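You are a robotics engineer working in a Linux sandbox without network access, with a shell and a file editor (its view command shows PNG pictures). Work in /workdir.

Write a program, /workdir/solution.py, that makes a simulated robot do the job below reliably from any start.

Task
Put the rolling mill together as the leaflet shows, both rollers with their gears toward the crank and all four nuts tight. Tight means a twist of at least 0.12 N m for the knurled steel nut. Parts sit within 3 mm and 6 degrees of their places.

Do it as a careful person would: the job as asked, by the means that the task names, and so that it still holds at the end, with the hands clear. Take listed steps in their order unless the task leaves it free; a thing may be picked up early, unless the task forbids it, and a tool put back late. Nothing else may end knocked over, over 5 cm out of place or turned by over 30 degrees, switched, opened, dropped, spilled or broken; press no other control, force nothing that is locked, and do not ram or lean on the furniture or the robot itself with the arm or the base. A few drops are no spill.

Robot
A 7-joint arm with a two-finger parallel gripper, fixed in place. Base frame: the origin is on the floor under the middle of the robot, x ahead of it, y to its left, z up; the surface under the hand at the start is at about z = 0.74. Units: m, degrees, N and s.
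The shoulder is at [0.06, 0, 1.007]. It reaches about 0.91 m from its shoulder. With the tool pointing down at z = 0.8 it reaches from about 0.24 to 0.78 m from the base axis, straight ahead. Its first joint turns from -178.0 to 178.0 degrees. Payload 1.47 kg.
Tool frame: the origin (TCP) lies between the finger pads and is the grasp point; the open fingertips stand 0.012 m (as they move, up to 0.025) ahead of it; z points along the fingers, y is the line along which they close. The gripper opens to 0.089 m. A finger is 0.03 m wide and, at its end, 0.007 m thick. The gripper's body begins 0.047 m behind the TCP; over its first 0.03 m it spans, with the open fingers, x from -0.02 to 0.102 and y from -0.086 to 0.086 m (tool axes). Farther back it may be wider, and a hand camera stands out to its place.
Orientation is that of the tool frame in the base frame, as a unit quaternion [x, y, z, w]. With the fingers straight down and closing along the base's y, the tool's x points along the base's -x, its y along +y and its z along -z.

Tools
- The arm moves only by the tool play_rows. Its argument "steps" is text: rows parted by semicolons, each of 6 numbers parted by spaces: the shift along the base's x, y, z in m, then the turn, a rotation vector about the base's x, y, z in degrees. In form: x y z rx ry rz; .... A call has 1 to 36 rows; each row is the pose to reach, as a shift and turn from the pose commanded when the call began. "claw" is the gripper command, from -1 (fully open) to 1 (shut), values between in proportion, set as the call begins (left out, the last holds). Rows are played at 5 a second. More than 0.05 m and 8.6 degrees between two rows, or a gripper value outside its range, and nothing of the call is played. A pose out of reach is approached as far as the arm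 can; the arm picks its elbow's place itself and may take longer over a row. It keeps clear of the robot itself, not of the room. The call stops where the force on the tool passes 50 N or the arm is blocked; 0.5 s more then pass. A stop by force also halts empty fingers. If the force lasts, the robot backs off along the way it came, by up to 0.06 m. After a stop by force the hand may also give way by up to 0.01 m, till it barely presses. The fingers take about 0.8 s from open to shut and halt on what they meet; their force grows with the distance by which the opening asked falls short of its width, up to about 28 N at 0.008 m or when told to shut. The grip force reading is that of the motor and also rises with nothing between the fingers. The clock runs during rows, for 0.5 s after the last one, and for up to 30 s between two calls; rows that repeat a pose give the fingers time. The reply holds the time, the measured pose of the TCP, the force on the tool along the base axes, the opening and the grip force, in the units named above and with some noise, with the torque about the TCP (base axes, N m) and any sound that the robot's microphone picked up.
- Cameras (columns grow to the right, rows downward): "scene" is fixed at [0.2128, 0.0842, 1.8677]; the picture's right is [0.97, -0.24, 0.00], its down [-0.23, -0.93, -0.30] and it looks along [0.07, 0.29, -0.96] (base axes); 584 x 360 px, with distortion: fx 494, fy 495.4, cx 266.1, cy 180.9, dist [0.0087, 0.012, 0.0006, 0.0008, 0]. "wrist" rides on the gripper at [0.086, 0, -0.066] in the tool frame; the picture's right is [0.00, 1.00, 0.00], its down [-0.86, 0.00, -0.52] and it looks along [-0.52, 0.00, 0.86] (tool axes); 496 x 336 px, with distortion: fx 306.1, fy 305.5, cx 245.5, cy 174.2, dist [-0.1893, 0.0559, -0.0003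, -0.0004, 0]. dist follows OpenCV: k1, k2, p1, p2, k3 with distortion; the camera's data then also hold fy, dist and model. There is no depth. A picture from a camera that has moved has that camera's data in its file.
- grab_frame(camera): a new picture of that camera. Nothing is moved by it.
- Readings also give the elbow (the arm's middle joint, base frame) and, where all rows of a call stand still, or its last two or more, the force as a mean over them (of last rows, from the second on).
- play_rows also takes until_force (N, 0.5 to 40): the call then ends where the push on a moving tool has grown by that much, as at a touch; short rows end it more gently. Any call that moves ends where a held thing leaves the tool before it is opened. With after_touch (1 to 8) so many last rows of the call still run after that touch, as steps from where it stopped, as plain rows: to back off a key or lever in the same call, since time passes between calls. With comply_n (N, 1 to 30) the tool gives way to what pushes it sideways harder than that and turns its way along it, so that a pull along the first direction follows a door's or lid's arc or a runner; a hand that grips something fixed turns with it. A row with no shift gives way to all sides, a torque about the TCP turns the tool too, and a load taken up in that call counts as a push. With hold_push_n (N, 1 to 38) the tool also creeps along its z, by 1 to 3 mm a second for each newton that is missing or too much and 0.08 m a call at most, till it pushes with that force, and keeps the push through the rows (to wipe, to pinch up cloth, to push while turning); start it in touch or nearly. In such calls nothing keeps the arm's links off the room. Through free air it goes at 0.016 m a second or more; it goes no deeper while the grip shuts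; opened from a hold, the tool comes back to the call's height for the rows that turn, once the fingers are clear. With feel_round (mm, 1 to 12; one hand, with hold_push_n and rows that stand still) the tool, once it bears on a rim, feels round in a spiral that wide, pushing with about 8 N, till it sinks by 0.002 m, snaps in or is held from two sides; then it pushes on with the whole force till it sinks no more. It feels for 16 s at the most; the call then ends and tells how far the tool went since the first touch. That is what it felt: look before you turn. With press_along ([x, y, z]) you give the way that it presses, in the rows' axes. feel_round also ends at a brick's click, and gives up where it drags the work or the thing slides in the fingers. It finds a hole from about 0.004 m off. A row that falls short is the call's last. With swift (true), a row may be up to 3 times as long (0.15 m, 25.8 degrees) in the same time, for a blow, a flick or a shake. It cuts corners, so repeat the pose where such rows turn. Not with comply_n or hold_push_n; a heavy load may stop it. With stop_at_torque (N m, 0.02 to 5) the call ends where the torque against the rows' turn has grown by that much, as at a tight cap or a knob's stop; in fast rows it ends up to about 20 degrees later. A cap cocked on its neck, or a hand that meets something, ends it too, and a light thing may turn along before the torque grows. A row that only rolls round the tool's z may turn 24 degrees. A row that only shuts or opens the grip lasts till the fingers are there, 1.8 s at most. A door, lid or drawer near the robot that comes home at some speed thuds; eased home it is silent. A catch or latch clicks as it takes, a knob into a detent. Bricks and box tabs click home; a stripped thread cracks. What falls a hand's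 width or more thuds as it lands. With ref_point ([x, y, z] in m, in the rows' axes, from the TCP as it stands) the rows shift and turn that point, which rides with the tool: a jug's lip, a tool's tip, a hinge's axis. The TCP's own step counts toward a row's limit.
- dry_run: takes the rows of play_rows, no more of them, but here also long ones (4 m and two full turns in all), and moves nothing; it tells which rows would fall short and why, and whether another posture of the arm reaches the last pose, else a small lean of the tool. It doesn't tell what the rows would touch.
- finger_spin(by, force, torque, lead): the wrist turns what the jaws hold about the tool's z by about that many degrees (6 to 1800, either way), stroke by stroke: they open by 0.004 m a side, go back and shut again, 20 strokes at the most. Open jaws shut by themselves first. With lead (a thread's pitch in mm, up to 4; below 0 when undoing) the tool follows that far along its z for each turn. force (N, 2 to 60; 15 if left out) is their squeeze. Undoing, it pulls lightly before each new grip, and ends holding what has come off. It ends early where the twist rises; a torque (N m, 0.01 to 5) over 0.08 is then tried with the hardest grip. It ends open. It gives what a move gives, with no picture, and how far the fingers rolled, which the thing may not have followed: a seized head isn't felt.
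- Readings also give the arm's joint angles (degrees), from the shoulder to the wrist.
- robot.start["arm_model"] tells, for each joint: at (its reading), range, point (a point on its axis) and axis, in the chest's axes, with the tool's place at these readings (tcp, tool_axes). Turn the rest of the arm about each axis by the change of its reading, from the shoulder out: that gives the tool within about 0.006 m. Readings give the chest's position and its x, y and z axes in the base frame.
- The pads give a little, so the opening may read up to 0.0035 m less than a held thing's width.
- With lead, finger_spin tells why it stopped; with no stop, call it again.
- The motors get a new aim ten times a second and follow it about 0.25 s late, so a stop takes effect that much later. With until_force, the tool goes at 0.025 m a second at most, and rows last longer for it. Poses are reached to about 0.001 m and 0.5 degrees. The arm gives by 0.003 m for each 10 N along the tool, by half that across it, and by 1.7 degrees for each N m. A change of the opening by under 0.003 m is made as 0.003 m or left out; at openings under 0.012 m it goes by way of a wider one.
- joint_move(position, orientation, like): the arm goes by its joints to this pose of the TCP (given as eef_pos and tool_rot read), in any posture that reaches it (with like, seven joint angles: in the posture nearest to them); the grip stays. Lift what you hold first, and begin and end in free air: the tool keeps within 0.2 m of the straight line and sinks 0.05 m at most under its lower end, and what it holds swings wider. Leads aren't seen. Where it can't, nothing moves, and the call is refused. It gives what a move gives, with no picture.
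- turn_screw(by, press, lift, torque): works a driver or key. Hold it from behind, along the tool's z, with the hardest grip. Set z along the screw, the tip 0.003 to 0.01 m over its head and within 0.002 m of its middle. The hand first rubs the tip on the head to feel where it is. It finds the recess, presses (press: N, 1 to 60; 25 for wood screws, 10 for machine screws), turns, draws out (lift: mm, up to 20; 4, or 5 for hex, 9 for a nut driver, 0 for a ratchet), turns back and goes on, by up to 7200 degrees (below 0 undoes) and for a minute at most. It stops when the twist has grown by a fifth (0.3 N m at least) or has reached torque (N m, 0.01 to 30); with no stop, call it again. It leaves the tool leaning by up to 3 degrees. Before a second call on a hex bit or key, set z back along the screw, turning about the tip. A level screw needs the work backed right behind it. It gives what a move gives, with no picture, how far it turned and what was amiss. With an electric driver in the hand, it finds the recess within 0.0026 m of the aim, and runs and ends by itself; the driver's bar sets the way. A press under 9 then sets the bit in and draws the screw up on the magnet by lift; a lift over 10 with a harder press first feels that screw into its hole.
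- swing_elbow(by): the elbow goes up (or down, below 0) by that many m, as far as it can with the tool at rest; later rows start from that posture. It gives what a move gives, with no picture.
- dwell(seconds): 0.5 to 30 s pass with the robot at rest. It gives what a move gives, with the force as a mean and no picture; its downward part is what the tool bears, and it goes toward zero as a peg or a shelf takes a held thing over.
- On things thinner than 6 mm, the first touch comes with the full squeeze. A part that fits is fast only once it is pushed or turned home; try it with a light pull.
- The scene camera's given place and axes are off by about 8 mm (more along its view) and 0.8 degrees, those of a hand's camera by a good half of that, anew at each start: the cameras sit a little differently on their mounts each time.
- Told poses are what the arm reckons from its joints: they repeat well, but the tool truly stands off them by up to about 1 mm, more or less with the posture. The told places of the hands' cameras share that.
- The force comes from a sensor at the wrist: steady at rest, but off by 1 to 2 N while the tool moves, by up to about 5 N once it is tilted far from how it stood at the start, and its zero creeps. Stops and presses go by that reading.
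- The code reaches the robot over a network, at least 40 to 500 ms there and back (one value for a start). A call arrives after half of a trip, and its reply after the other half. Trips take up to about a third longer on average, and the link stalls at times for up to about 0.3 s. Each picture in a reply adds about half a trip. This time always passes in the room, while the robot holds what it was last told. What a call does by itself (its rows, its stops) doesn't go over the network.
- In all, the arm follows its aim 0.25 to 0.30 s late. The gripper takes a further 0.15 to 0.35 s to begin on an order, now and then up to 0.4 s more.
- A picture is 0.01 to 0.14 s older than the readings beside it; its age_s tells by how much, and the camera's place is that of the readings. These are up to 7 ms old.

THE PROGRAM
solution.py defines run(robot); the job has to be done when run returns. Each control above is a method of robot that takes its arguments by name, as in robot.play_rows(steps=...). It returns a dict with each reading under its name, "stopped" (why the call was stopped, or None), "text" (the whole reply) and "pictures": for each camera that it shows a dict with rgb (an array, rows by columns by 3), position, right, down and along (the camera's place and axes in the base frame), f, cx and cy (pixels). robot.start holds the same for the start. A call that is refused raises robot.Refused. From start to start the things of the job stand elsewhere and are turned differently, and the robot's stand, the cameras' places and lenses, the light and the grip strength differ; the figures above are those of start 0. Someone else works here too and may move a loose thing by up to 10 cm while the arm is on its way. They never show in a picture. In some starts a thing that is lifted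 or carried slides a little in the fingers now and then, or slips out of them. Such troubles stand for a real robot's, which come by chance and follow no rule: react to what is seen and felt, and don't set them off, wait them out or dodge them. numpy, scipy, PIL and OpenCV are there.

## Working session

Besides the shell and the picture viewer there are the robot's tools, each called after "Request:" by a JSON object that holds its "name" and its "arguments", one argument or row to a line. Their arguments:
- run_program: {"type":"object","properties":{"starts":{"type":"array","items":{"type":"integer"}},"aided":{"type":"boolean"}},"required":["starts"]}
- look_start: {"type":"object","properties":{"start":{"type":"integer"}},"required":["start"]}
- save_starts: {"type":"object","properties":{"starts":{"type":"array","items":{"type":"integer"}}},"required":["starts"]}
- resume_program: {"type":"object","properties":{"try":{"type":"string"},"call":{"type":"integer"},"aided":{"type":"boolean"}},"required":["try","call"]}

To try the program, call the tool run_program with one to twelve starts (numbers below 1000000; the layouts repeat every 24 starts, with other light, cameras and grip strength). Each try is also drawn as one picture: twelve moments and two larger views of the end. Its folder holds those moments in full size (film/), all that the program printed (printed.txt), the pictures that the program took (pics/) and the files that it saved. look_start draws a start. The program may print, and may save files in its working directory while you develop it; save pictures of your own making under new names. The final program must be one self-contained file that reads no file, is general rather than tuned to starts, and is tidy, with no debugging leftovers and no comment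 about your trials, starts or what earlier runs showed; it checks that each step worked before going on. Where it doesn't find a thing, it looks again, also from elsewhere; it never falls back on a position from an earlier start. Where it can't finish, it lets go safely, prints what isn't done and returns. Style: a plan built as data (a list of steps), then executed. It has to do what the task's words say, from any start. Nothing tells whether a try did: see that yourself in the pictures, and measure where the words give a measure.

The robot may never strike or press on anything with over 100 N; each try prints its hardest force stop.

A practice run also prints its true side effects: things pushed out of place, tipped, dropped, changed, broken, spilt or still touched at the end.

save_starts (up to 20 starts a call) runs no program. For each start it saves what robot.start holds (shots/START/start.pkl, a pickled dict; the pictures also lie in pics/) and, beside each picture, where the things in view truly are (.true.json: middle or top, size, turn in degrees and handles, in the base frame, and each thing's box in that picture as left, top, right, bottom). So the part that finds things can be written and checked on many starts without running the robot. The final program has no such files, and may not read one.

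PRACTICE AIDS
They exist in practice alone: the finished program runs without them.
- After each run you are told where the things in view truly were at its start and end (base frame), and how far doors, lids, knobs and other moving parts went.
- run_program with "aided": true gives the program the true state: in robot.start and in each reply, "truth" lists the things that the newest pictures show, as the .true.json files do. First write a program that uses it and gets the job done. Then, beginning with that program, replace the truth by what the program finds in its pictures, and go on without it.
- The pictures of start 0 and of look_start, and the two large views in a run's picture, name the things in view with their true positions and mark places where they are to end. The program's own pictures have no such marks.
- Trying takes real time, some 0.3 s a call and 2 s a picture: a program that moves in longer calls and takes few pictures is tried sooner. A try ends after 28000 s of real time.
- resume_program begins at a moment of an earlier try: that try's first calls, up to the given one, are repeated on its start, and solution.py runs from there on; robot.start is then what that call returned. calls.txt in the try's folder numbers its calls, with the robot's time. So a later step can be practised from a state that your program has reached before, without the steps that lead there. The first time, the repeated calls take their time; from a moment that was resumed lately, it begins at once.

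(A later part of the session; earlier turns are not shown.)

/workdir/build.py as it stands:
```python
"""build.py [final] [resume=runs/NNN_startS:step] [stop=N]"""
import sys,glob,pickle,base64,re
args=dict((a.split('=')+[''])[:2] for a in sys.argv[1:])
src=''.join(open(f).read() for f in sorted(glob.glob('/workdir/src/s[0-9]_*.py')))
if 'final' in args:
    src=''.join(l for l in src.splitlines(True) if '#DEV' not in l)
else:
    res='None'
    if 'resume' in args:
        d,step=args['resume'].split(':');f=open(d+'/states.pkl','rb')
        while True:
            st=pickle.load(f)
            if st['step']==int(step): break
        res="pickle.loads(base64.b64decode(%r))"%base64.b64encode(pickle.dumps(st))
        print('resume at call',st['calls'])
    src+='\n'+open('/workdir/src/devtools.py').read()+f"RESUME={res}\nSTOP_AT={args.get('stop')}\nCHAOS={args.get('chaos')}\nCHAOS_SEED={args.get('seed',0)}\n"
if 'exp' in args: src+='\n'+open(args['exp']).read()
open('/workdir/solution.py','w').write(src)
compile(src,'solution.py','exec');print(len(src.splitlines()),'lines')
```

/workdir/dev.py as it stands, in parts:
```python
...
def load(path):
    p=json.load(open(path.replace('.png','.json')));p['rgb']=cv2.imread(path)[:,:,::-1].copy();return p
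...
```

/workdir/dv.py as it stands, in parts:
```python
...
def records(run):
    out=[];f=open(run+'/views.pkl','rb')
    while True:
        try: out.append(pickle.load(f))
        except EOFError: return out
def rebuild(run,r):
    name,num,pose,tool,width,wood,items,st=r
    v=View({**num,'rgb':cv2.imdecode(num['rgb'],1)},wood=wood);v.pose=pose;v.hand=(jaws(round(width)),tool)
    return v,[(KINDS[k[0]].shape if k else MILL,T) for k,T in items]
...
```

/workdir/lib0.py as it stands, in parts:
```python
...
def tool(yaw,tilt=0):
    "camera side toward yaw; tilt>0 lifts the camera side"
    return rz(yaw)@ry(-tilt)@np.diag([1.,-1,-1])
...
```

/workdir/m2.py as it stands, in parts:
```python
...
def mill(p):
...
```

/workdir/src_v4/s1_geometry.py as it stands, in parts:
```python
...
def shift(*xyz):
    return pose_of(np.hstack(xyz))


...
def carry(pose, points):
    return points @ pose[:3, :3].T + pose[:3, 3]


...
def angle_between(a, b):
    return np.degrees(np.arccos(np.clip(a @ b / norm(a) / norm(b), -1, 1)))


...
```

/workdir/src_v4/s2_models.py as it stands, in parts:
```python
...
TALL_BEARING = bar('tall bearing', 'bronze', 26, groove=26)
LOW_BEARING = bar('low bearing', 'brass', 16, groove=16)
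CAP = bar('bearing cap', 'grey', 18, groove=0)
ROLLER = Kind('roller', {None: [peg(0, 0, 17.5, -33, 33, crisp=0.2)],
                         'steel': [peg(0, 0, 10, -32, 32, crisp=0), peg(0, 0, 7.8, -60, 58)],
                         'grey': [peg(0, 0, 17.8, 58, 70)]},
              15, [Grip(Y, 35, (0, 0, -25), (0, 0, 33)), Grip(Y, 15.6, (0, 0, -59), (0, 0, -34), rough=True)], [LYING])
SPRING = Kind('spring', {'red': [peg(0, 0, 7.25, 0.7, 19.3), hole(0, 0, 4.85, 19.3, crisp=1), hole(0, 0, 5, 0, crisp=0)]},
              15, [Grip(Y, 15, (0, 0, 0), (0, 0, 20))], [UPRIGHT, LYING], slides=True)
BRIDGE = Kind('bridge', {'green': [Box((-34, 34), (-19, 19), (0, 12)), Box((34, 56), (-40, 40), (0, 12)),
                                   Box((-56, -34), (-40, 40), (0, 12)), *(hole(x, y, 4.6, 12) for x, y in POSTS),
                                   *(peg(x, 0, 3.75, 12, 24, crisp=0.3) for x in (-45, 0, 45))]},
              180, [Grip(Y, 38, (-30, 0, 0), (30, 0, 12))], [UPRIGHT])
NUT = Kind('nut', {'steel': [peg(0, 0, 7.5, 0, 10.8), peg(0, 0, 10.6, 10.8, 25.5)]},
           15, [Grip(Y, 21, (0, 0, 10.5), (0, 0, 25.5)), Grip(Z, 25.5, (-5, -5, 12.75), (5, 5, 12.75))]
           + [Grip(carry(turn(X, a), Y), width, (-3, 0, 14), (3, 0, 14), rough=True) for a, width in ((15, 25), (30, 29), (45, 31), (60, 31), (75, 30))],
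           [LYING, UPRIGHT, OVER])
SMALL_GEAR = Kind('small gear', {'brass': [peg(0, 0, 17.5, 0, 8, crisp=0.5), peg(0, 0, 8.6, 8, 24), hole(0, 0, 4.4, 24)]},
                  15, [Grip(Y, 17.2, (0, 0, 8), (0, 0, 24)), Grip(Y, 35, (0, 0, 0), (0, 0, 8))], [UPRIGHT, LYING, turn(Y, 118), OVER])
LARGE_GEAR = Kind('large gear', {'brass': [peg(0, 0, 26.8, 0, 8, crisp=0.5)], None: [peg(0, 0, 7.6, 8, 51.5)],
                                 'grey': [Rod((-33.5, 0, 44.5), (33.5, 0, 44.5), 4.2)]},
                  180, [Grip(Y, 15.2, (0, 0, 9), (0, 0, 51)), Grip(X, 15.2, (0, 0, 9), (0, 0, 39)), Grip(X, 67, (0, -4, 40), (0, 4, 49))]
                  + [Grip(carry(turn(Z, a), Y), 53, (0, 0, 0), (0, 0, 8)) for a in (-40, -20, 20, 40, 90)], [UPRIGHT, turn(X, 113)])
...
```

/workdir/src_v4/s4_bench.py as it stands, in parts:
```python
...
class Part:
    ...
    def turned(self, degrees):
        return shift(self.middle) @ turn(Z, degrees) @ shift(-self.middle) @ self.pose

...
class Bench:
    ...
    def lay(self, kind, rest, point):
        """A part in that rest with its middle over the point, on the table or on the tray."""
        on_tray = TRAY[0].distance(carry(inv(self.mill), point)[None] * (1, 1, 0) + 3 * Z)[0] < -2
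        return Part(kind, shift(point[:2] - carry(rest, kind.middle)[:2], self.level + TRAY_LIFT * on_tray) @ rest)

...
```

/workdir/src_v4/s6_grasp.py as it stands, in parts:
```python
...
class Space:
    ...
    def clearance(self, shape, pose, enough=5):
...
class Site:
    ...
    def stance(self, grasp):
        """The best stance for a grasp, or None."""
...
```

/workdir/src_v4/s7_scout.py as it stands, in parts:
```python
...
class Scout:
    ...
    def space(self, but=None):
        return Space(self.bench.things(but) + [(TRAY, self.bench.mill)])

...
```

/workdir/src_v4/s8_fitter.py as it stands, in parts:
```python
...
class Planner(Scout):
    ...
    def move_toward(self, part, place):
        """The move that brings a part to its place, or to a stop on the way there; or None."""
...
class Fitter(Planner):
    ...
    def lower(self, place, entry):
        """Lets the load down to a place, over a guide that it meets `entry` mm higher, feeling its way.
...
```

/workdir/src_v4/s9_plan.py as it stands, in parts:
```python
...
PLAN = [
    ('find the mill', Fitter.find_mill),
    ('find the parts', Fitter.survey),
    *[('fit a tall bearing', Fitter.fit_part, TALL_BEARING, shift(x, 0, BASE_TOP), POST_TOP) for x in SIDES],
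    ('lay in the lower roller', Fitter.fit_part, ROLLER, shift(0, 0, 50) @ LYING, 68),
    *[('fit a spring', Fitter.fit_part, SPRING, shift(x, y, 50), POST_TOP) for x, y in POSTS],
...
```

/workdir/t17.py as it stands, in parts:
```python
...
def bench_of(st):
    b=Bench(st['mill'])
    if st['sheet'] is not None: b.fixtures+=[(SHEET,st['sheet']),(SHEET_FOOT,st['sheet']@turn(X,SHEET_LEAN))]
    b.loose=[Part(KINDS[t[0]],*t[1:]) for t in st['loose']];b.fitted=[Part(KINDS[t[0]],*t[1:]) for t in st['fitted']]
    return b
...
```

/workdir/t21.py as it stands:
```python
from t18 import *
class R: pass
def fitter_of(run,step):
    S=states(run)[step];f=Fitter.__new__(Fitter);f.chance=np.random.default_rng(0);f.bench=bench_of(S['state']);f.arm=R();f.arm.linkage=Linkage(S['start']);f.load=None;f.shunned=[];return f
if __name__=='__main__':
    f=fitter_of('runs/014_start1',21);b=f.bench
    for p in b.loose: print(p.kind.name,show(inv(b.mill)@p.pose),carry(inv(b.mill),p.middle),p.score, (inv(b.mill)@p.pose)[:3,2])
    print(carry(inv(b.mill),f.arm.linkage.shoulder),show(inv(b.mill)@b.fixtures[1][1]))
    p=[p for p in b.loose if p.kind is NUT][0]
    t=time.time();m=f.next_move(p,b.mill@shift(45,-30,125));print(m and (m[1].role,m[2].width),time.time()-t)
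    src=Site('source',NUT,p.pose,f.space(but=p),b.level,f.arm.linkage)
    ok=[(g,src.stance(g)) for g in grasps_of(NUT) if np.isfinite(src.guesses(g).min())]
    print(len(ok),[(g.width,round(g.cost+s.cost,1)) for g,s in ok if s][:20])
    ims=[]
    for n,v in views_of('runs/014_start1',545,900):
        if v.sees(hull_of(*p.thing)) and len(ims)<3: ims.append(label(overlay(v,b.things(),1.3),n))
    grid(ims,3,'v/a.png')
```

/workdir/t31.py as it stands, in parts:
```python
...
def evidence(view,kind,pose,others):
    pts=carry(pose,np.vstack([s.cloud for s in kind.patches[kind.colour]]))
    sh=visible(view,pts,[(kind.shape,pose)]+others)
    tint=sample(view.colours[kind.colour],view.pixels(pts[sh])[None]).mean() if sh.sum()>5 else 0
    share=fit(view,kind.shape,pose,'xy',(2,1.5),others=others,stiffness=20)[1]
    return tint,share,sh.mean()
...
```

```bash
cd /workdir && echo "def dev_chaos(f): pass" >/dev/null && sed -i 's/\\ndef picture(\*a): pass\\n"/\\ndef picture(*a): pass\\ndef dev_chaos(f): pass\\n"/' dev.py && head -4 dev.py && cat > t35.py <<'EOF'
"""planner: every kind x rest, placed at free spots; time and chain of moves"""
from t21 import *
STEP={TALL_BEARING:2,ROLLER:4,SPRING:5,LOW_BEARING:9,CAP:12,BRIDGE:14,NUT:15,SMALL_GEAR:19,LARGE_GEAR:21}
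run=sys.argv[1];rng=np.random.default_rng(int(sys.argv[2]))
for kind,step in STEP.items():
    for ri,rest in enumerate(kind.rests):
        f=fitter_of(run,step);b=f.bench;b.upset.add(kind)
        place=PLAN[step][3] if kind is not NUT else PLAN[step][2]
        old=[p for p in b.loose if p.kind is kind][0];b.loose.remove(old)
        sp=f.space()
        while True:
            pt=old.middle+np.r_[rng.normal(0,40,2),0];p=b.lay(kind,rest,pt);p.pose=p.turned(rng.uniform(0,360))
            if sp.clearance(kind.shape,shift(0,0,2)@p.pose)>4: break
        b.loose.append(p);out=[]
        for _ in range(5):
            t=time.time();m=f.move_toward(p,b.mill@place);t=time.time()-t
            if not m: out.append('NONE %.0fs'%t);break
            s,g=m.source.stance(m.grasp),m.target.stance(m.grasp)
            out.append('%s w%d/%d lean %.0f/%.0f tilt %.0f cost %.1f %.0fs'%(m.target.role,m.grasp.width,m.grasp.opening,angle_between(-s.tool[:3,2],Z),angle_between(-g.tool[:3,2],Z),angle_between(g.part[:3,2],Z),s.cost+g.cost+m.grasp.cost,t))
            if m.target.role=='seat': break
            b.loose.remove(p);p=Part(kind,g.part);b.loose.append(p)
        print(kind.name,'rest %.0f'%angle_between(rest[:3,2],Z),carry(inv(b.mill),pt)[:2].round(),' | '.join(out),flush=True)
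EOF
(python t35.py runs/015_start5 0 > v/t35a.txt 2>&1 &) ; sleep 1; python build.py
```

```text
import glob,json,pickle,os,time,sys
import cv2
src="".join(open(f).read() for f in sorted(glob.glob("/workdir/src/s[0-9]_*.py")))+"\ndef log(*a,**k): pass\ndef picture(*a): pass\ndef dev_chaos(f): pass\n"
exec(compile(src,'all.py','exec'))
1739 lines
```

Request:
{"name": "run_program", "arguments": {
  "starts": [7,9,10,25]
}}

```text
start 7: the program ran to its end; ended at 1033 s after 618 calls; force stops 0; side effects: none; picture: runs/018_start7/film.png
truly, at the start (base frame, m): tall bronze bearing middle [0.517, -0.327, 0.753], turned -115.0 degrees; low brass bearing middle [0.489, -0.159, 0.748], turned -147.0 degrees; dark bearing cap middle [0.634, -0.313, 0.749], turned 40.0 degrees; tall bronze bearing middle [0.455, -0.407, 0.753], turned -88.0 degrees; low brass bearing middle [0.44, -0.238, 0.748], turned -118.0 degrees; dark bearing cap middle [0.391, -0.347, 0.749], turned -26.0 degrees; steel roller middle [0.06, -0.661, 0.765], turned -47.0 degrees; steel roller middle [0.113, -0.713, 0.765], turned -47.0 degrees; red spring middle [0.536, -0.248, 0.75], turned -1.0 degrees; red spring middle [0.412, -0.118, 0.75], turned 165.0 degrees; red spring middle [0.314, -0.349, 0.75], turned -9.0 degrees; red spring middle [0.332, -0.146, 0.75], turned -7.0 degrees; green top bridge middle [0.249, -0.271, 0.752], turned -91.0 degrees; small brass gear middle [-0.05, -0.747, 0.752], turned -43.0 degrees; small brass gear middle [-0.14, -0.648, 0.752], turned 39.0 degrees; large gear with handle middle [0.15, -0.355, 0.766], turned -23.0 degrees
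truly, at the end (base frame, m): low brass bearing middle [0.489, -0.159, 0.748], turned -147.0 degrees; dark bearing cap middle [0.634, -0.313, 0.749], turned 40.0 degrees; tall bronze bearing middle [0.313, -0.419, 0.778], turned -135.0 degrees; low brass bearing middle [0.44, -0.238, 0.748], turned -118.0 degrees; dark bearing cap middle [0.391, -0.347, 0.749], turned -26.0 degrees; steel roller middle [0.113, -0.713, 0.765], turned -47.0 degrees; red spring middle [0.536, -0.248, 0.75], turned -1.0 degrees; red spring middle [0.412, -0.118, 0.75], turned 165.0 degrees; red spring middle [0.314, -0.349, 0.75], turned -9.0 degrees; red spring middle [0.332, -0.146, 0.75], turned -7.0 degrees; green top bridge middle [0.249, -0.271, 0.752], turned -91.0 degrees; large gear with handle middle [0.15, -0.355, 0.766], turned -23.0 degrees; knurled steel nut middle [0.211, -0.636, 0.75], turned 59.0 degrees; knurled steel nut middle [0.087, -0.442, 0.75], turned -5.0 degrees; knurled steel nut middle [-0.015, -0.515, 0.75], turned -133.0 degrees; knurled steel nut middle [0.204, -0.758, 0.75], turned 30.0 degrees
spot_mill 0.814240574836731
spot_mill 0.8580740690231323
mill [ 279.58 -450.89  739.74   -0.     -0.   -135.19] share 0.90 views 8 mount [-0.97 -1.35  3.52 -0.17  0.31 -0.48]
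mill [ 279.59 -450.91  739.39   -0.     -0.   -135.14] share 0.88 views 10 mount [-0.77 -1.38  3.54 -0.17  0.26 -0.54]
parts [2, 1, 1, 2, 2, 2, 2, 4, 4]
Trying to fit a tall bearing: the tall bearing did not end in its place.
Trying to fit a tall bearing: there is no tall bearing that the hand can bring to its place.
Trying to fit a tall bearing: there is no tall bearing that the hand can bring to its place.
Trying to fit a tall bearing: there is no tall bearing that the hand can bring to its place.
Trying to fit a tall bearing: there is no tall bearing that the hand can bring to its place.
Trying to fit a tall bearing: there is no tall bearing that the hand can bring to its place.
Trying to fit a tall bearing: there is no tall bearing that the hand can bring to its place.
Trying to fit a tall bearing: there is no tall bearing that the hand can bring to its place.
Not done: fit a tall bearing; lay in the lower roller; fit a spring; fit a spring; fit a spring; fit a spring; fit a low bearing; fit a low bearing; lay in the upper roller; fit a bearing cap; fit a bearing cap; fit the bridge; screw on a nut; screw on a nut; screw on a nut; screw on a nut; fit a small gear; fit a small gear; fit the large gear.

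start 9: the program ran to its end; ended at 976 s after 622 calls; force stops 0; side effects: none; picture: runs/018_start9/film.png
truly, at the start (base frame, m): tall bronze bearing middle [0.086, 0.445, 0.753], turned -33.0 degrees; low brass bearing middle [0.355, 0.626, 0.748], turned 46.0 degrees; dark bearing cap middle [0.144, 0.346, 0.749], turned 46.0 degrees; tall bronze bearing middle [0.133, 0.551, 0.753], turned 84.0 degrees; low brass bearing middle [0.34, 0.524, 0.748], turned 0.0 degrees; dark bearing cap middle [0.251, 0.567, 0.749], turned 24.0 degrees; steel roller middle [0.696, 0.096, 0.765], turned 43.0 degrees; steel roller middle [0.749, 0.148, 0.765], turned 43.0 degrees; red spring middle [0.443, 0.518, 0.75], turned 158.0 degrees; red spring middle [0.52, 0.399, 0.75], turned 12.0 degrees; red spring middle [0.194, 0.278, 0.75], turned -45.0 degrees; red spring middle [0.412, 0.208, 0.75], turned 77.0 degrees; green top bridge middle [0.261, 0.362, 0.752], turned -66.0 degrees; small brass gear middle [0.743, -0.034, 0.752], turned -40.0 degrees; small brass gear middle [0.642, 0.017, 0.752], turned 4.0 degrees; large gear with handle middle [0.382, 0.268, 0.766], turned 39.0 degrees
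truly, at the end (base frame, m): tall bronze bearing middle [0.518, 0.285, 0.778], turned -46.0 degrees; low brass bearing middle [0.355, 0.626, 0.748], turned 46.0 degrees; dark bearing cap middle [0.144, 0.346, 0.749], turned 46.0 degrees; tall bronze bearing middle [0.454, 0.348, 0.778], turned 135.0 degrees; low brass bearing middle [0.34, 0.524, 0.748], turned 0.0 degrees; dark bearing cap middle [0.251, 0.567, 0.749], turned 24.0 degrees; steel roller middle [0.696, 0.096, 0.765], turned 43.0 degrees; steel roller middle [0.749, 0.148, 0.765], turned 43.0 degrees; red spring middle [0.443, 0.518, 0.75], turned 158.0 degrees; red spring middle [0.52, 0.399, 0.75], turned 12.0 degrees; red spring middle [0.194, 0.278, 0.75], turned -45.0 degrees; red spring middle [0.412, 0.208, 0.75], turned 77.0 degrees; green top bridge middle [0.261, 0.362, 0.752], turned -66.0 degrees; small brass gear middle [0.743, -0.034, 0.752], turned -40.0 degrees; small brass gear middle [0.642, 0.017, 0.752], turned 4.0 degrees; large gear with handle middle [0.382, 0.268, 0.766], turned 39.0 degrees
spot_mill 0.8494588732719421
spot_mill 0.8358199596405029
mill [486.31 316.71 738.14   0.     0.   -45.29] share 0.90 views 8 mount [-3.48 -1.82  4.41  0.25 -0.32  0.56]
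mill [486.28 316.72 737.93   0.     0.   -45.08] share 0.87 views 10 mount [-3.57 -2.08  4.34  0.19 -0.28  0.34]
parts [2, 1, 1, 2, 2, 2, 2, 4, 4]
Trying to fit a tall bearing: the tall bearing did not end in its place.
Trying to fit a tall bearing: there is no tall bearing that the hand can bring to its place.
Trying to fit a tall bearing: there is no tall bearing that the hand can bring to its place.
Trying to fit a tall bearing: there is no tall bearing that the hand can bring to its place.
Trying to fit a tall bearing: there is no tall bearing that the hand can bring to its place.
Trying to fit a tall bearing: there is no tall bearing that the hand can bring to its place.
Trying to fit a tall bearing: there is no tall bearing that the hand can bring to its place.
Trying to fit a tall bearing: there is no tall bearing that the hand can bring to its place.
Not done: fit a tall bearing; lay in the lower roller; fit a spring; fit a spring; fit a spring; fit a spring; fit a low bearing; fit a low bearing; lay in the upper roller; fit a bearing cap; fit a bearing cap; fit the bridge; screw on a nut; screw on a nut; screw on a nut; screw on a nut; fit a small gear; fit a small gear; fit the large gear.

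start 10: the program did not end by itself; ended at 51327 s after 45211 calls; force stops 0; side effects: ml foot is still touched; picture: runs/018_start10/film.png
truly, at the start (base frame, m): tall bronze bearing middle [0.209, 0.384, 0.753], turned -122.0 degrees; low brass bearing middle [0.33, 0.582, 0.748], turned -76.0 degrees; dark bearing cap middle [0.325, 0.4, 0.749], turned -126.0 degrees; tall bronze bearing middle [0.498, 0.567, 0.753], turned 89.0 degrees; low brass bearing middle [0.222, 0.593, 0.748], turned -43.0 degrees; dark bearing cap middle [0.181, 0.745, 0.749], turned 176.0 degrees; steel roller middle [0.696, 0.237, 0.765], turned 43.0 degrees; steel roller middle [0.749, 0.289, 0.765], turned 43.0 degrees; red spring middle [0.206, 0.457, 0.75], turned -157.0 degrees; red spring middle [0.095, 0.551, 0.75], turned -26.0 degrees; red spring middle [0.368, 0.508, 0.75], turned 129.0 degrees; red spring middle [0.438, 0.518, 0.75], turned 85.0 degrees; green top bridge middle [0.457, 0.194, 0.752], turned 135.0 degrees; small brass gear middle [0.612, 0.41, 0.752], turned 135.0 degrees; small brass gear middle [0.493, 0.301, 0.752], turned 114.0 degrees; large gear with handle middle [0.387, 0.444, 0.766], turned 54.0 degrees
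truly, at the end (base frame, m): tall bronze bearing middle [0.454, 0.489, 0.804], turned -45.0 degrees; low brass bearing middle [0.33, 0.582, 0.748], turned -76.0 degrees; dark bearing cap middle [0.325, 0.4, 0.749], turned -126.0 degrees; tall bronze bearing middle [0.454, 0.489, 0.778], turned -45.0 degrees; low brass bearing middle [0.222, 0.593, 0.748], turned -43.0 degrees; dark bearing cap middle [0.181, 0.745, 0.749], turned 176.0 degrees; steel roller middle [0.749, 0.289, 0.765], turned 43.0 degrees; red spring middle [0.206, 0.457, 0.75], turned -157.0 degrees; red spring middle [0.095, 0.551, 0.75], turned -26.0 degrees; red spring middle [0.368, 0.508, 0.75], turned 129.0 degrees; red spring middle [0.438, 0.518, 0.75], turned 85.0 degrees; green top bridge middle [0.457, 0.194, 0.752], turned 135.0 degrees; small brass gear middle [0.612, 0.41, 0.752], turned 135.0 degrees; small brass gear middle [0.493, 0.301, 0.752], turned 114.0 degrees; large gear with handle middle [0.387, 0.444, 0.766], turned 54.0 degrees; knurled steel nut middle [0.41, 0.373, 0.75], turned -61.0 degrees
spot_mill 0.8331277370452881
spot_mill 0.8378965258598328
mill [486.12 458.01 740.03   0.     0.   -44.75] share 0.80 views 8 mount [-2.03  4.03 -4.81 -0.39 -0.28 -0.45]
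mill [485.99 458.15 739.91   0.     0.   -44.99] share 0.75 views 10 mount [-1.54  4.02 -5.47 -0.4  -0.37 -0.2 ]
parts [2, 1, 1, 2, 2, 3, 2, 4, 4]
Trying to fit a tall bearing: the tall bearing did not end in its place.
Trying to fit a tall bearing: the tall bearing did not end in its place.
Trying to fit a tall bearing: the tall bearing does not go down to its seat.
Trying to fit a tall bearing: the tall bearing did not end in its place.

start 25: the program ran to its end; ended at 911 s after 614 calls; force stops 0; side effects: none; picture: runs/018_start25/film.png
truly, at the start (base frame, m): tall bronze bearing middle [0.126, 0.39, 0.753], turned 24.0 degrees; low brass bearing middle [0.304, 0.303, 0.748], turned -53.0 degrees; dark bearing cap middle [0.088, 0.501, 0.749], turned 2.0 degrees; tall bronze bearing middle [0.419, 0.479, 0.753], turned 37.0 degrees; low brass bearing middle [0.505, 0.495, 0.748], turned -140.0 degrees; dark bearing cap middle [0.189, 0.441, 0.749], turned -177.0 degrees; steel roller middle [0.696, 0.096, 0.765], turned 43.0 degrees; steel roller middle [0.749, 0.148, 0.765], turned 43.0 degrees; red spring middle [0.384, 0.353, 0.75], turned 39.0 degrees; red spring middle [0.302, 0.377, 0.75], turned 140.0 degrees; red spring middle [0.437, 0.389, 0.75], turned 102.0 degrees; red spring middle [0.221, 0.31, 0.75], turned -44.0 degrees; green top bridge middle [0.385, 0.162, 0.752], turned -132.0 degrees; small brass gear middle [0.627, 0.339, 0.752], turned -64.0 degrees; small brass gear middle [0.511, 0.195, 0.752], turned 172.0 degrees; large gear with handle middle [0.52, 0.047, 0.766], turned -180.0 degrees
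truly, at the end (base frame, m): tall bronze bearing middle [0.517, 0.284, 0.778], turned -45.0 degrees; low brass bearing middle [0.304, 0.303, 0.748], turned -53.0 degrees; dark bearing cap middle [0.088, 0.501, 0.749], turned 2.0 degrees; tall bronze bearing middle [0.454, 0.349, 0.778], turned -45.0 degrees; low brass bearing middle [0.505, 0.495, 0.748], turned -140.0 degrees; dark bearing cap middle [0.189, 0.441, 0.749], turned -177.0 degrees; steel roller middle [0.696, 0.096, 0.765], turned 43.0 degrees; steel roller middle [0.749, 0.148, 0.765], turned 43.0 degrees; red spring middle [0.384, 0.353, 0.75], turned 39.0 degrees; red spring middle [0.302, 0.377, 0.75], turned 140.0 degrees; red spring middle [0.437, 0.389, 0.75], turned 102.0 degrees; red spring middle [0.221, 0.31, 0.75], turned -44.0 degrees; green top bridge middle [0.385, 0.162, 0.752], turned -132.0 degrees; small brass gear middle [0.627, 0.339, 0.752], turned -64.0 degrees; small brass gear middle [0.511, 0.195, 0.752], turned 172.0 degrees; large gear with handle middle [0.52, 0.047, 0.766], turned -180.0 degrees
spot_mill 0.5
spot_mill 0.737694263458252
spot_mill 0.8522890210151672
mill [484.91 317.18 739.8    0.     0.   -44.7 ] share 0.84 views 8 mount [ 0.38 -2.49 -6.11 -0.35  0.41 -0.11]
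mill [484.93 317.2  739.69   0.     0.   -44.92] share 0.83 views 10 mount [ 0.98 -2.32 -6.21 -0.32  0.27  0.08]
parts [2, 1, 1, 2, 2, 2, 2, 4, 4]
Trying to fit a tall bearing: the tall bearing did not end in its place.
Trying to fit a tall bearing: there is no tall bearing that the hand can bring to its place.
Trying to fit a tall bearing: there is no tall bearing that the hand can bring to its place.
Trying to fit a tall bearing: there is no tall bearing that the hand can bring to its place.
Trying to fit a tall bearing: there is no tall bearing that the hand can bring to its place.
Trying to fit a tall bearing: there is no tall bearing that the hand can bring to its place.
Trying to fit a tall bearing: there is no tall bearing that the hand can bring to its place.
Trying to fit a tall bearing: there is no tall bearing that the hand can bring to its place.
Not done: fit a tall bearing; lay in the lower roller; fit a spring; fit a spring; fit a spring; fit a spring; fit a low bearing; fit a low bearing; lay in the upper roller; fit a bearing cap; fit a bearing cap; fit the bridge; screw on a nut; screw on a nut; screw on a nut; screw on a nut; fit a small gear; fit a small gear; fit the large gear.
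```

```bash
cd /workdir && cat v/t35a.txt; for s in 7 9 25; do grep -E "seated|SETBACK" runs/018_start$s/log.txt | head -6; done; head -150 runs/018_start10/log.txt | grep -v "^travel\|pic" | cut -c1-170; tail -3 runs/018_start10/log.txt; du -sh runs/018*; df -h . | tail -1
```

```text
tall bearing rest 0 [-242.    8.] seat w20/28 lean 0/0 tilt 0 cost 3.5 9s
tall bearing rest 90 [-231.   -4.] seat w80/88 lean 30/60 tilt 0 cost 7.5 2s
tall bearing rest 180 [-239.   71.] stop w80/88 lean 60/30 tilt 90 cost 8.6 16s | seat w80/88 lean 45/45 tilt 0 cost 7.1 1s
roller rest 90 [ 191. -107.] seat w35/45 lean 0/0 tilt 90 cost 1.6 4s
spring rest 0 [-314.   89.] seat w15/23 lean 0/0 tilt 0 cost 2.2 3s
spring rest 90 [-309.  116.] stop w15/23 lean 15/15 tilt 90 cost 5.1 15s | seat w15/23 lean 60/30 tilt 0 cost 7.6 1s
low bearing rest 0 [-144.  113.] seat w20/28 lean 0/0 tilt 0 cost 1.8 15s
low bearing rest 90 [-182.   91.] seat w80/88 lean 60/30 tilt 0 cost 8.5 2s
low bearing rest 180 [-255.  102.] stop w20/28 lean 0/0 tilt 180 cost 2.7 21s | stop w80/88 lean 60/30 tilt 90 cost 10.9 13s | seat w80/88 lean 45/45 tilt 0 cost 6.8 1s
bearing cap rest 0 [-329. -138.] seat w20/28 lean 0/0 tilt 0 cost 2.5 17s
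bearing cap rest 90 [-314.  -68.] seat w80/88 lean 45/45 tilt 0 cost 6.9 1s
bearing cap rest 180 [-357. -100.] stop w80/88 lean 60/30 tilt 90 cost 9.6 19s | seat w80/88 lean 45/45 tilt 0 cost 6.8 1s
bridge rest 0 [ -47. -179.] seat w38/49 lean 0/0 tilt 0 cost 1.9 6s
nut rest 90 [ 370. -179.] seat w21/29 lean 60/30 tilt 0 cost 6.1 14s
nut rest 0 [ 426. -204.] seat w21/29 lean 0/0 tilt 0 cost 1.3 2s
nut rest 180 [ 368. -260.] NONE 11s
small gear rest 0 [154.  37.] seat w17/25 lean 0/0 tilt 0 cost 2.0 2s
small gear rest 90 [187. -23.] stop w17/25 lean 30/60 tilt 0 cost 10.7 21s | seat w17/25 lean 0/0 tilt 0 cost 1.6 0s
small gear rest 118 [158.   4.] stop w35/45 lean 2/30 tilt 90 cost 6.5 19s | seat w17/25 lean 75/15 tilt 0 cost 9.6 2s
small gear rest 180 [134.  15.] stop w35/45 lean 45/45 tilt 90 cost 9.6 16s | seat w17/25 lean 75/15 tilt 0 cost 9.6 2s
large gear rest 0 [ 117. -170.] seat w15/23 lean 0/0 tilt 0 cost 1.5 9s
large gear rest 113 [ 132. -116.] stop w67/87 lean 38/75 tilt 0 cost 11.8 6s | seat w15/23 lean 0/0 tilt 0 cost 1.2 1s
 seated 4 at 0: 1.48 tint 0.44 above: 0.96 tint 0.49 h 5
 seated 4 at 0: 1.37 tint 0.41 above: 0.93 tint 0.45 h 5
  SETBACK the tall bearing did not end in its place
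  SETBACK there is no tall bearing that the hand can bring to its place
  SETBACK there is no tall bearing that the hand can bring to its place
  SETBACK there is no tall bearing that the hand can bring to its place
 seated 4 at 0: 1.44 tint 0.42 above: 0.89 tint 0.55 h 26
 seated 4 at 0: 1.37 tint 0.40 above: 0.88 tint 0.44 h 5
  SETBACK the tall bearing did not end in its place
  SETBACK there is no tall bearing that the hand can bring to its place
  SETBACK there is no tall bearing that the hand can bring to its place
  SETBACK there is no tall bearing that the hand can bring to its place
 seated 4 at 0: 1.43 tint 0.42 above: 0.81 tint 0.46 h 5
 seated 4 at 0: 1.40 tint 0.40 above: 0.81 tint 0.42 h 5
  SETBACK the tall bearing did not end in its place
  SETBACK there is no tall bearing that the hand can bring to its place
  SETBACK there is no tall bearing that the hand can bring to its place
  SETBACK there is no tall bearing that the hand can bring to its place
== step 0 find the mill call 0 clock 0.0 real 0
spot_mill 0.8331277370452881
spot_mill 0.8378965258598328
mill [486.12 458.01 740.03   0.     0.   -44.75] share 0.80 views 8 mount [-2.03  4.03 -4.81 -0.39 -0.28 -0.45]
== step 1 find the parts call 30 clock 38.5 real 14
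mill [485.99 458.15 739.91   0.     0.   -44.99] share 0.75 views 10 mount [-1.54  4.02 -5.47 -0.4  -0.37 -0.2 ]
parts [2, 1, 1, 2, 2, 3, 2, 4, 4]
== step 2 fit a tall bearing call 63 clock 82.6 real 165
tall bearing at [-68.  86.  13.] tilt 0 direct w80/88 lean 0/0
 low look [-0.52  0.69  0.  ] score 0.69
 gripped w 80.0 F [-0.85  0.29  0.31] in hand [0.85 0.   0.46] share 0.66
 over: w 80.0 slid [-0.03  0.   -0.03] turn -0.6
 mill seen [0.34 0.11] share 0.82
  lower touch h 64.5 entry 79 F [-0.1 -0.2  0.9] aim [0. 0.] off [0.4  0.12]
  lower touch h 64.4 entry 79 F [-0.2 -0.3  0.9] aim [0. 0.] off [0.2  0.02]
  lower touch h 63.7 entry 79 F [-0.1 -0.1 -0.2] aim [0.4 0. ] off [0.3  0.12]
  lower touch h 64.5 entry 79 F [-0.1 -0.2  0.7] aim [0.12 0.38] off [ 0.3  -0.08]
  lower touch h 64.4 entry 79 F [-0.3 -0.4  1.1] aim [-0.32  0.24] off [-0.2   0.42]
  lower free h 55.8 entry 79 F [-0.2 -0.2 -0.1] aim [-0.32 -0.24] off [-0.3  -0.48]
  lower free h 4.0 entry 79 F [-0.2 -0.2  0. ] aim [-0.32 -0.24] off [-0.3  -0.48]
  lower free h -2.1 entry 79 F [ 0.1 -0.1  0. ] aim [-0.32 -0.24] off [-0.3  -0.38]
 seated 4 at 0: 1.38 tint 0.40 above: 0.84 tint 0.45 h 5
  SETBACK the tall bearing did not end in its place
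 rests ['1.22', '0.63', '0.95'] 5
tall bearing at [-144. -248.   13.] tilt 0 direct w20/28 lean 0/0
 low look [-0.04  0.94  0.  ] score 0.90
 gripped w 19.9 F [-0.92 -0.02  0.2 ] in hand [ 0.15  0.05 -0.01] share 0.72
 over: w 19.9 slid [ 0.04 -0.    0.04] turn -0.4
 mill seen [0.41 0.02] share 0.77
  lower touch h 63.9 entry 79 F [ 0.3  0.  -0.2] aim [0. 0.] off [ 0.27 -0.02]
  lower free h 56.5 entry 79 F [-0.2  0.2 -0.1] aim [0. 0.] off [0.47 0.18]
  lower free h 4.5 entry 79 F [ 0.1  0.  -0.1] aim [0. 0.] off [0.37 0.08]
  lower free h 0.1 entry 79 F [-0.5 -0.9  3.3] aim [0. 0.] off [ 0.57 -0.02]
 seated 4 at 0: 0.88 tint 0.32 above: 1.32 tint 0.65 h 26
tall bearing at [-45.  -0.  63.] tilt 0 RELOCATE(0) w20/28 lean 15/15
 gripped w 19.9 F [-1.34  0.11  0.21] in hand [-0.36  0.09  0.42] share 0.50
  set down h -0.2
  SETBACK the tall bearing did not end in its place
 rests ['1.31', '0.67', '0.99'] 5
tall bearing at [ 305. -184.   13.] tilt 0 direct w80/88 lean 15/15
 low look [ 0.53 -0.42  0.  ] score 0.96
 gripped w 80.0 F [-0.33  0.08 -0.68] in hand [-1.08  0.07  0.39] share 0.39
 over: w 80.0 slid [ 0.01 -0.    0.01] turn 0.6
 mill seen [-0.12 -0.29] share 0.60
  lower touch h 90.1 entry 106 F [-0.4 -0.1  0.1] aim [0. 0.] off [0.22 0.51]
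  lower free h 83.5 entry 106 F [-0.1  0.   0. ] aim [0. 0.] off [-0.08  0.21]
  lower touch h 26.4 entry 106 F [-0.3  0.3  0.6] aim [0. 0.] off [0.02 0.71]
  lower touch h 26.3 entry 106 F [-0.1 -0.2  0.8] aim [0. 0.] off [0.12 0.51]
  lower touch h 26.1 entry 106 F [-0.6  0.1  0.5] aim [0.4 0. ] off [0.32 0.21]
  lower touch h 26.3 entry 106 F [-0.2  0.   0.7] aim [0.12 0.38] off [0.22 0.71]
  lower touch h 26.2 entry 106 F [-0.1  0.   0.4] aim [-0.32  0.24] off [0.02 0.51]
  lower touch h 26.0 entry 106 F [0.2 0.1 0.6] aim [-0.32 -0.24] off [0.02 0.21]
  lower touch h 26.1 entry 106 F [-0.6  0.2  1. ] aim [ 0.12 -0.38] off [0.02 0.31]
  lower touch h 26.2 entry 106 F [-1.4 -0.1  0.2] aim [0.8 0. ] off [0.23 0.62]
  lower touch h 26.1 entry 106 F [-0.7 -0.5  0.1] aim [0.57 0.57] off [0.11 0.41]
  lower touch h 25.8 entry 106 F [-0.7 -0.8  0.1] aim [0.  0.8] off [-0.38  0.91]
  lower touch h 25.9 entry 106 F [ 0.  -0.6  0.1] aim [-0.57  0.57] off [-0.27  0.82]
  lower touch h 25.8 entry 106 F [-0.5 -0.7  1.1] aim [-0.8  0. ] off [-0.09  0.91]
  lower touch h 25.6 entry 106 F [-0.4 -0.3  1.1] aim [-0.57 -0.57] off [-0.28  0.81]
  lower touch h 25.3 entry 106 F [-1.2  0.2  0.8] aim [-0.  -0.8] off [0.13 0.42]
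  lower touch h 25.3 entry 106 F [-1.4  0.1  0.7] aim [ 0.57 -0.57] off [0.31 0.21]
  lower touch h 25.5 entry 106 F [-3.6 -1.4  1.1] aim [1.3 0. ] off [0.42 0.21]
  lower touch h 25.3 entry 106 F [-1.  -0.4  0.8] aim [ 0.44 -0.24] off [0.23 0.52]
  lower touch h 25.2 entry 106 F [-0.6 -0.4  0. ] aim [0.58 0.8 ] off [-0.29  0.81]
  lower touch h 25.0 entry 106 F [-0.6 -0.6  0.6] aim [-0.22  0.8 ] off [-0.38  0.91]
  lower touch h 24.9 entry 106 F [ 0.1 -0.7  0.8] aim [-0.87  0.33] off [-0.67  0.82]
  lower touch h 24.7 entry 106 F [-0.3  0.1  0.3] aim [-1.12 -0.43] off [-0.99  0.41]
  lower touch h 24.4 entry 106 F [-0.1 -0.2  0.7] aim [-0.87 -1.2 ] off [-0.88 -0.69]
  lower touch h 24.4 entry 106 F [-0.9  0.6  0.5] aim [-0.22 -1.67] off [-0.57 -0.68]
  lower touch h 24.5 entry 106 F [-1.3  1.8  0.3] aim [ 0.58 -1.67] off [ 0.01 -0.09]
  lower touch h 24.0 entry 106 F [-1.2  0.4  0.6] aim [ 0.26 -1.05] off [0.32 0.21]
  lower touch h 24.2 entry 106 F [-2.7 -0.3  0.9] aim [ 1.9  -0.86] off [0.23 0.02]
  lower touch h 24.3 entry 106 F [-1.4  0.1  0.2] aim [ 1.12 -0.76] off [0.51 0.11]
  lower touch h 24.2 entry 106 F [-3.6 -1.8  1.6] aim [1.66 0.65] off [0.52 0.11]
  lower touch h 24.3 entry 106 F [-1.  -1.1  0.5] aim [0.58 0.59] off [0.33 0.32]
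  lower touch h 24.1 entry 106 F [-0.2 -1.3  0.6] aim [-0.37  1.76] off [-0.39  0.91]
  lower touch h 23.8 entry 106 F [ 0.5 -1.4  0.6] aim [-1.06  1.06] off [-0.68  1.11]
  lower touch h 24.1 entry 106 F [ 0.3 -0.7  0.8] aim [-1.32  0.11] off [-1.17  0.32]
  lower free h 8.3 entry 88 F [ 2.08  4.75 -2.95] aim [-0.57 -0.57] off [ 0.07 -0.  ]
  lower free h 8.3 entry 88 F [ 2.1   4.74 -2.97] aim [-0.57 -0.57] off [ 0.07 -0.  ]
  lower free h 8.3 entry 88 F [ 2.1   4.74 -2.93] aim [-0.57 -0.57] off [ 0.07 -0.  ]
39M	runs/018_start10
41M	runs/018_start25
52M	runs/018_start7
45M	runs/018_start9
/dev/vda        252G  2.8G   79G   4% /
```

```bash
cd /workdir
cat t31.py dv.py; grep -n "while" src/*.py; sed -n 150,260p runs/018_start10/log.txt | grep -v "^travel\|pic" | grep -v "lower touch" | cut -c1-170 | head -40
```

```text
from t18 import *
import collections
def evidence(view,kind,pose,others):
    pts=carry(pose,np.vstack([s.cloud for s in kind.patches[kind.colour]]))
    sh=visible(view,pts,[(kind.shape,pose)]+others)
    tint=sample(view.colours[kind.colour],view.pixels(pts[sh])[None]).mean() if sh.sum()>5 else 0
    share=fit(view,kind.shape,pose,'xy',(2,1.5),others=others,stiffness=20)[1]
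    return tint,share,sh.mean()
def checks(run):
    G=collections.OrderedDict()
    for r in records(run):
        if r[0].endswith('check'):
            n,k=map(int,r[0].split('_')[1:3]);G.setdefault(n,[]).append(r)
    return G
if __name__=='__main__':
  res=collections.defaultdict(list)
  for run in sorted(glob.glob('runs/015*')):
    G=checks(run);prev=None
    for n,R_ in G.items():
        R_=R_[-3:];b=bench_of(R_[0][7]);kind=KINDS[R_[0][6][0][0][0]];T=R_[0][6][0][1]
        V=[rebuild(run,r)[0] for r in R_]
        oth=lambda v:[v.hand]+b.fixtures[:1]+[q.thing for q in b.fitted]
        E=np.array([[evidence(v,kind,shift(0,0,dz)@T,oth(v)) for v in V] for dz in(0,6,13)])
        Em=np.array([evidence(v,kind,T,oth(v)) for v in prev]) if prev else np.zeros((1,3))
        f=lambda e:np.average(e[:,:2],0,e[:,2]+1e-6)
        res[kind.name].append(np.r_[f(E[0]),f(E[1]),f(E[2]),f(Em),int(run.split('start')[1]),n])
        prev=V
  pickle.dump(dict(res),open('v/res.pkl','wb'))
  for k,v in res.items():
    v=np.array(v);print(k,len(v),'\n  min',v[:,:8].min(0),'\n  med',np.median(v[:,:8],0),'\n  max',v[:,:8].max(0))
    d=v[:,0]+v[:,1]-np.maximum(v[:,2]+v[:,3],v[:,4]+v[:,5]);print('  margin',[(int(a),int(b),round(c,2)) for (a,b),c in zip(v[d.argsort()[:3],8:],np.sort(d))])
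"""dv.py run out cols name-substring... : overlays of logged views"""
from dev import *
def records(run):
    out=[];f=open(run+'/views.pkl','rb')
    while True:
        try: out.append(pickle.load(f))
        except EOFError: return out
def rebuild(run,r):
    name,num,pose,tool,width,wood,items,st=r
    v=View({**num,'rgb':cv2.imdecode(num['rgb'],1)},wood=wood);v.pose=pose;v.hand=(jaws(round(width)),tool)
    return v,[(KINDS[k[0]].shape if k else MILL,T) for k,T in items]
if __name__=='__main__':
    run=sys.argv[1];ims=[]
    for r in records(run):
        if any(a in r[0] for a in sys.argv[4:]):
            v,items=rebuild(run,r);ims.append(label(overlay(v,items,1.5 if int(sys.argv[3])<3 else 1,others=[v.hand]),r[0]))
    grid(ims,int(sys.argv[3]),sys.argv[2])
src/s8_fitter.py:197:        while True:
  SETBACK the tall bearing does not go down to its seat
  set down h -1.5
 seated 4 at 0: 1.36 tint 0.39 above: 0.87 tint 0.44 h 5
 rests ['0.56', '1.18', '0.76'] 5
tall bearing at [ 319. -170.   10.] tilt 90 direct w80/88 lean 30/60
 low look [-0.   -1.02  0.  ] score 0.94
 gripped w 80.0 F [-0.8   0.2  -0.29] in hand [0.18 0.07 0.37] share 0.42
 over: w 80.0 slid [ 0.02 -0.    0.02] turn 1.0
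 mill seen [0.16 0.79] share 0.69
  lower free h 59.6 entry 82 F [ 0.  -0.1 -0.2] aim [0. 0.] off [-0.02 -0.03]
  lower free h 5.1 entry 82 F [-0.1  0.  -0.2] aim [0. 0.] off [ 0.38 -0.63]
```

```bash
cd /workdir && python - <<'EOF'
import pickle,numpy as np
np.set_printoptions(precision=2,suppress=True,linewidth=170)
res=pickle.load(open('v/res.pkl','rb'))
print('cols: tint,share at 0 | +6 | +13 | empty')
for k,v in res.items():
    v=np.array(v);print(k,len(v),'\n  min',v[:,:8].min(0),'\n  med',np.median(v[:,:8],0),'\n  max',v[:,:8].max(0), '\n sum seated min %.2f; empty max %.2f'%((v[:,0]+v[:,1]).min(),(v[:,6]+v[:,7]).max()))
EOF
cat > t36.py <<'EOF'
from t31 import *
for run in sorted(glob.glob('runs/018*')):
    R_=[r for r in records(run) if r[0].endswith('round')][:4]
    b=bench_of(R_[0][7]);V=[rebuild(run,r)[0] for r in R_]
    f=lambda e:np.average(e[:,:2],0,e[:,2]+1e-6)
    for x in (-45,45):
        T=b.mill@shift(x,0,24);oth=lambda v:[v.hand]+b.fixtures[:1]+([(TALL_BEARING.shape,b.mill@shift(-45,0,24))] if x>0 else [])
        print(run,x,[f(np.array([evidence(v,TALL_BEARING,shift(0,0,dz)@T,oth(v)) for v in V])) for dz in (0,5,11,20,40)])
EOF
python t36.py; python dv.py runs/018_start7 v/a.png 4 round
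```

```text
cols: tint,share at 0 | +6 | +13 | empty
spring 32 
  min [0.6  0.51 0.45 0.41 0.31 0.26 0.   0.  ] 
  med [0.68 0.78 0.55 0.56 0.36 0.41 0.   0.14] 
  max [0.75 0.84 0.64 0.65 0.43 0.51 0.   0.3 ] 
 sum seated min 1.14; empty max 0.30
low bearing 16 
  min [0.75 0.69 0.77 0.33 0.69 0.25 0.01 0.22] 
  med [0.78 0.79 0.8  0.38 0.72 0.29 0.05 0.32] 
  max [0.82 0.84 0.83 0.45 0.75 0.35 0.1  0.38] 
 sum seated min 1.45; empty max 0.44
roller 8 
  min [0.59 0.36 0.44 0.26 0.45 0.2  0.2  0.24] 
  med [0.6  0.52 0.56 0.35 0.55 0.26 0.24 0.28] 
  max [0.65 0.64 0.63 0.42 0.64 0.3  0.34 0.35] 
 sum seated min 0.97; empty max 0.58
bearing cap 16 
  min [0.62 0.36 0.71 0.3  0.78 0.3  0.07 0.31] 
  med [0.8  0.78 0.84 0.37 0.81 0.34 0.12 0.37] 
  max [0.86 0.83 0.9  0.44 0.86 0.58 0.16 0.49] 
 sum seated min 0.98; empty max 0.63
bridge 7 
  min [0.8  0.56 0.75 0.28 0.67 0.23 0.03 0.29] 
  med [0.81 0.64 0.77 0.35 0.69 0.29 0.06 0.32] 
  max [0.87 0.75 0.81 0.46 0.71 0.31 0.07 0.35] 
 sum seated min 1.37; empty max 0.42
nut 28 
  min [0.51 0.31 0.5  0.14 0.55 0.17 0.14 0.06] 
  med [0.62 0.73 0.58 0.25 0.62 0.24 0.2  0.16] 
  max [0.79 0.81 0.76 0.34 0.69 0.36 0.31 0.28] 
 sum seated min 1.09; empty max 0.54
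small gear 12 
  min [0.8  0.47 0.75 0.26 0.65 0.23 0.   0.11] 
  med [0.88 0.58 0.82 0.36 0.69 0.3  0.   0.16] 
  max [0.92 0.73 0.85 0.39 0.74 0.34 0.06 0.21] 
 sum seated min 1.29; empty max 0.24
large gear 6 
  min [0.82 0.49 0.83 0.33 0.75 0.28 0.05 0.18] 
  med [0.88 0.59 0.87 0.4  0.79 0.35 0.07 0.21] 
  max [0.92 0.7  0.9  0.43 0.81 0.42 0.09 0.23] 
 sum seated min 1.33; empty max 0.32
runs/018_start10 -45 [array([0.4 , 0.86]), array([0.45, 0.4 ]), array([0.5 , 0.19]), array([0.55, 0.2 ]), array([0.34, 0.16])]
runs/018_start10 45 [array([0.  , 0.13]), array([0.  , 0.13]), array([0.  , 0.15]), array([0.  , 0.13]), array([0.01, 0.11])]
runs/018_start25 -45 [array([0.42, 0.88]), array([0.46, 0.35]), array([0.5 , 0.18]), array([0.53, 0.19]), array([0.32, 0.17])]
runs/018_start25 45 [array([0.  , 0.13]), array([0.  , 0.12]), array([0.  , 0.11]), array([0.01, 0.12]), array([0.01, 0.12])]
runs/018_start7 -45 [array([0.44, 0.91]), array([0.49, 0.46]), array([0.54, 0.31]), array([0.58, 0.25]), array([0.36, 0.2 ])]
runs/018_start7 45 [array([0.  , 0.14]), array([0.  , 0.15]), array([0.  , 0.15]), array([0.  , 0.15]), array([0.  , 0.15])]
runs/018_start9 -45 [array([0.42, 0.9 ]), array([0.47, 0.41]), array([0.52, 0.24]), array([0.57, 0.23]), array([0.35, 0.2 ])]
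runs/018_start9 45 [array([0.  , 0.13]), array([0.  , 0.14]), array([0.  , 0.18]), array([0.  , 0.15]), array([0.  , 0.13])]
```

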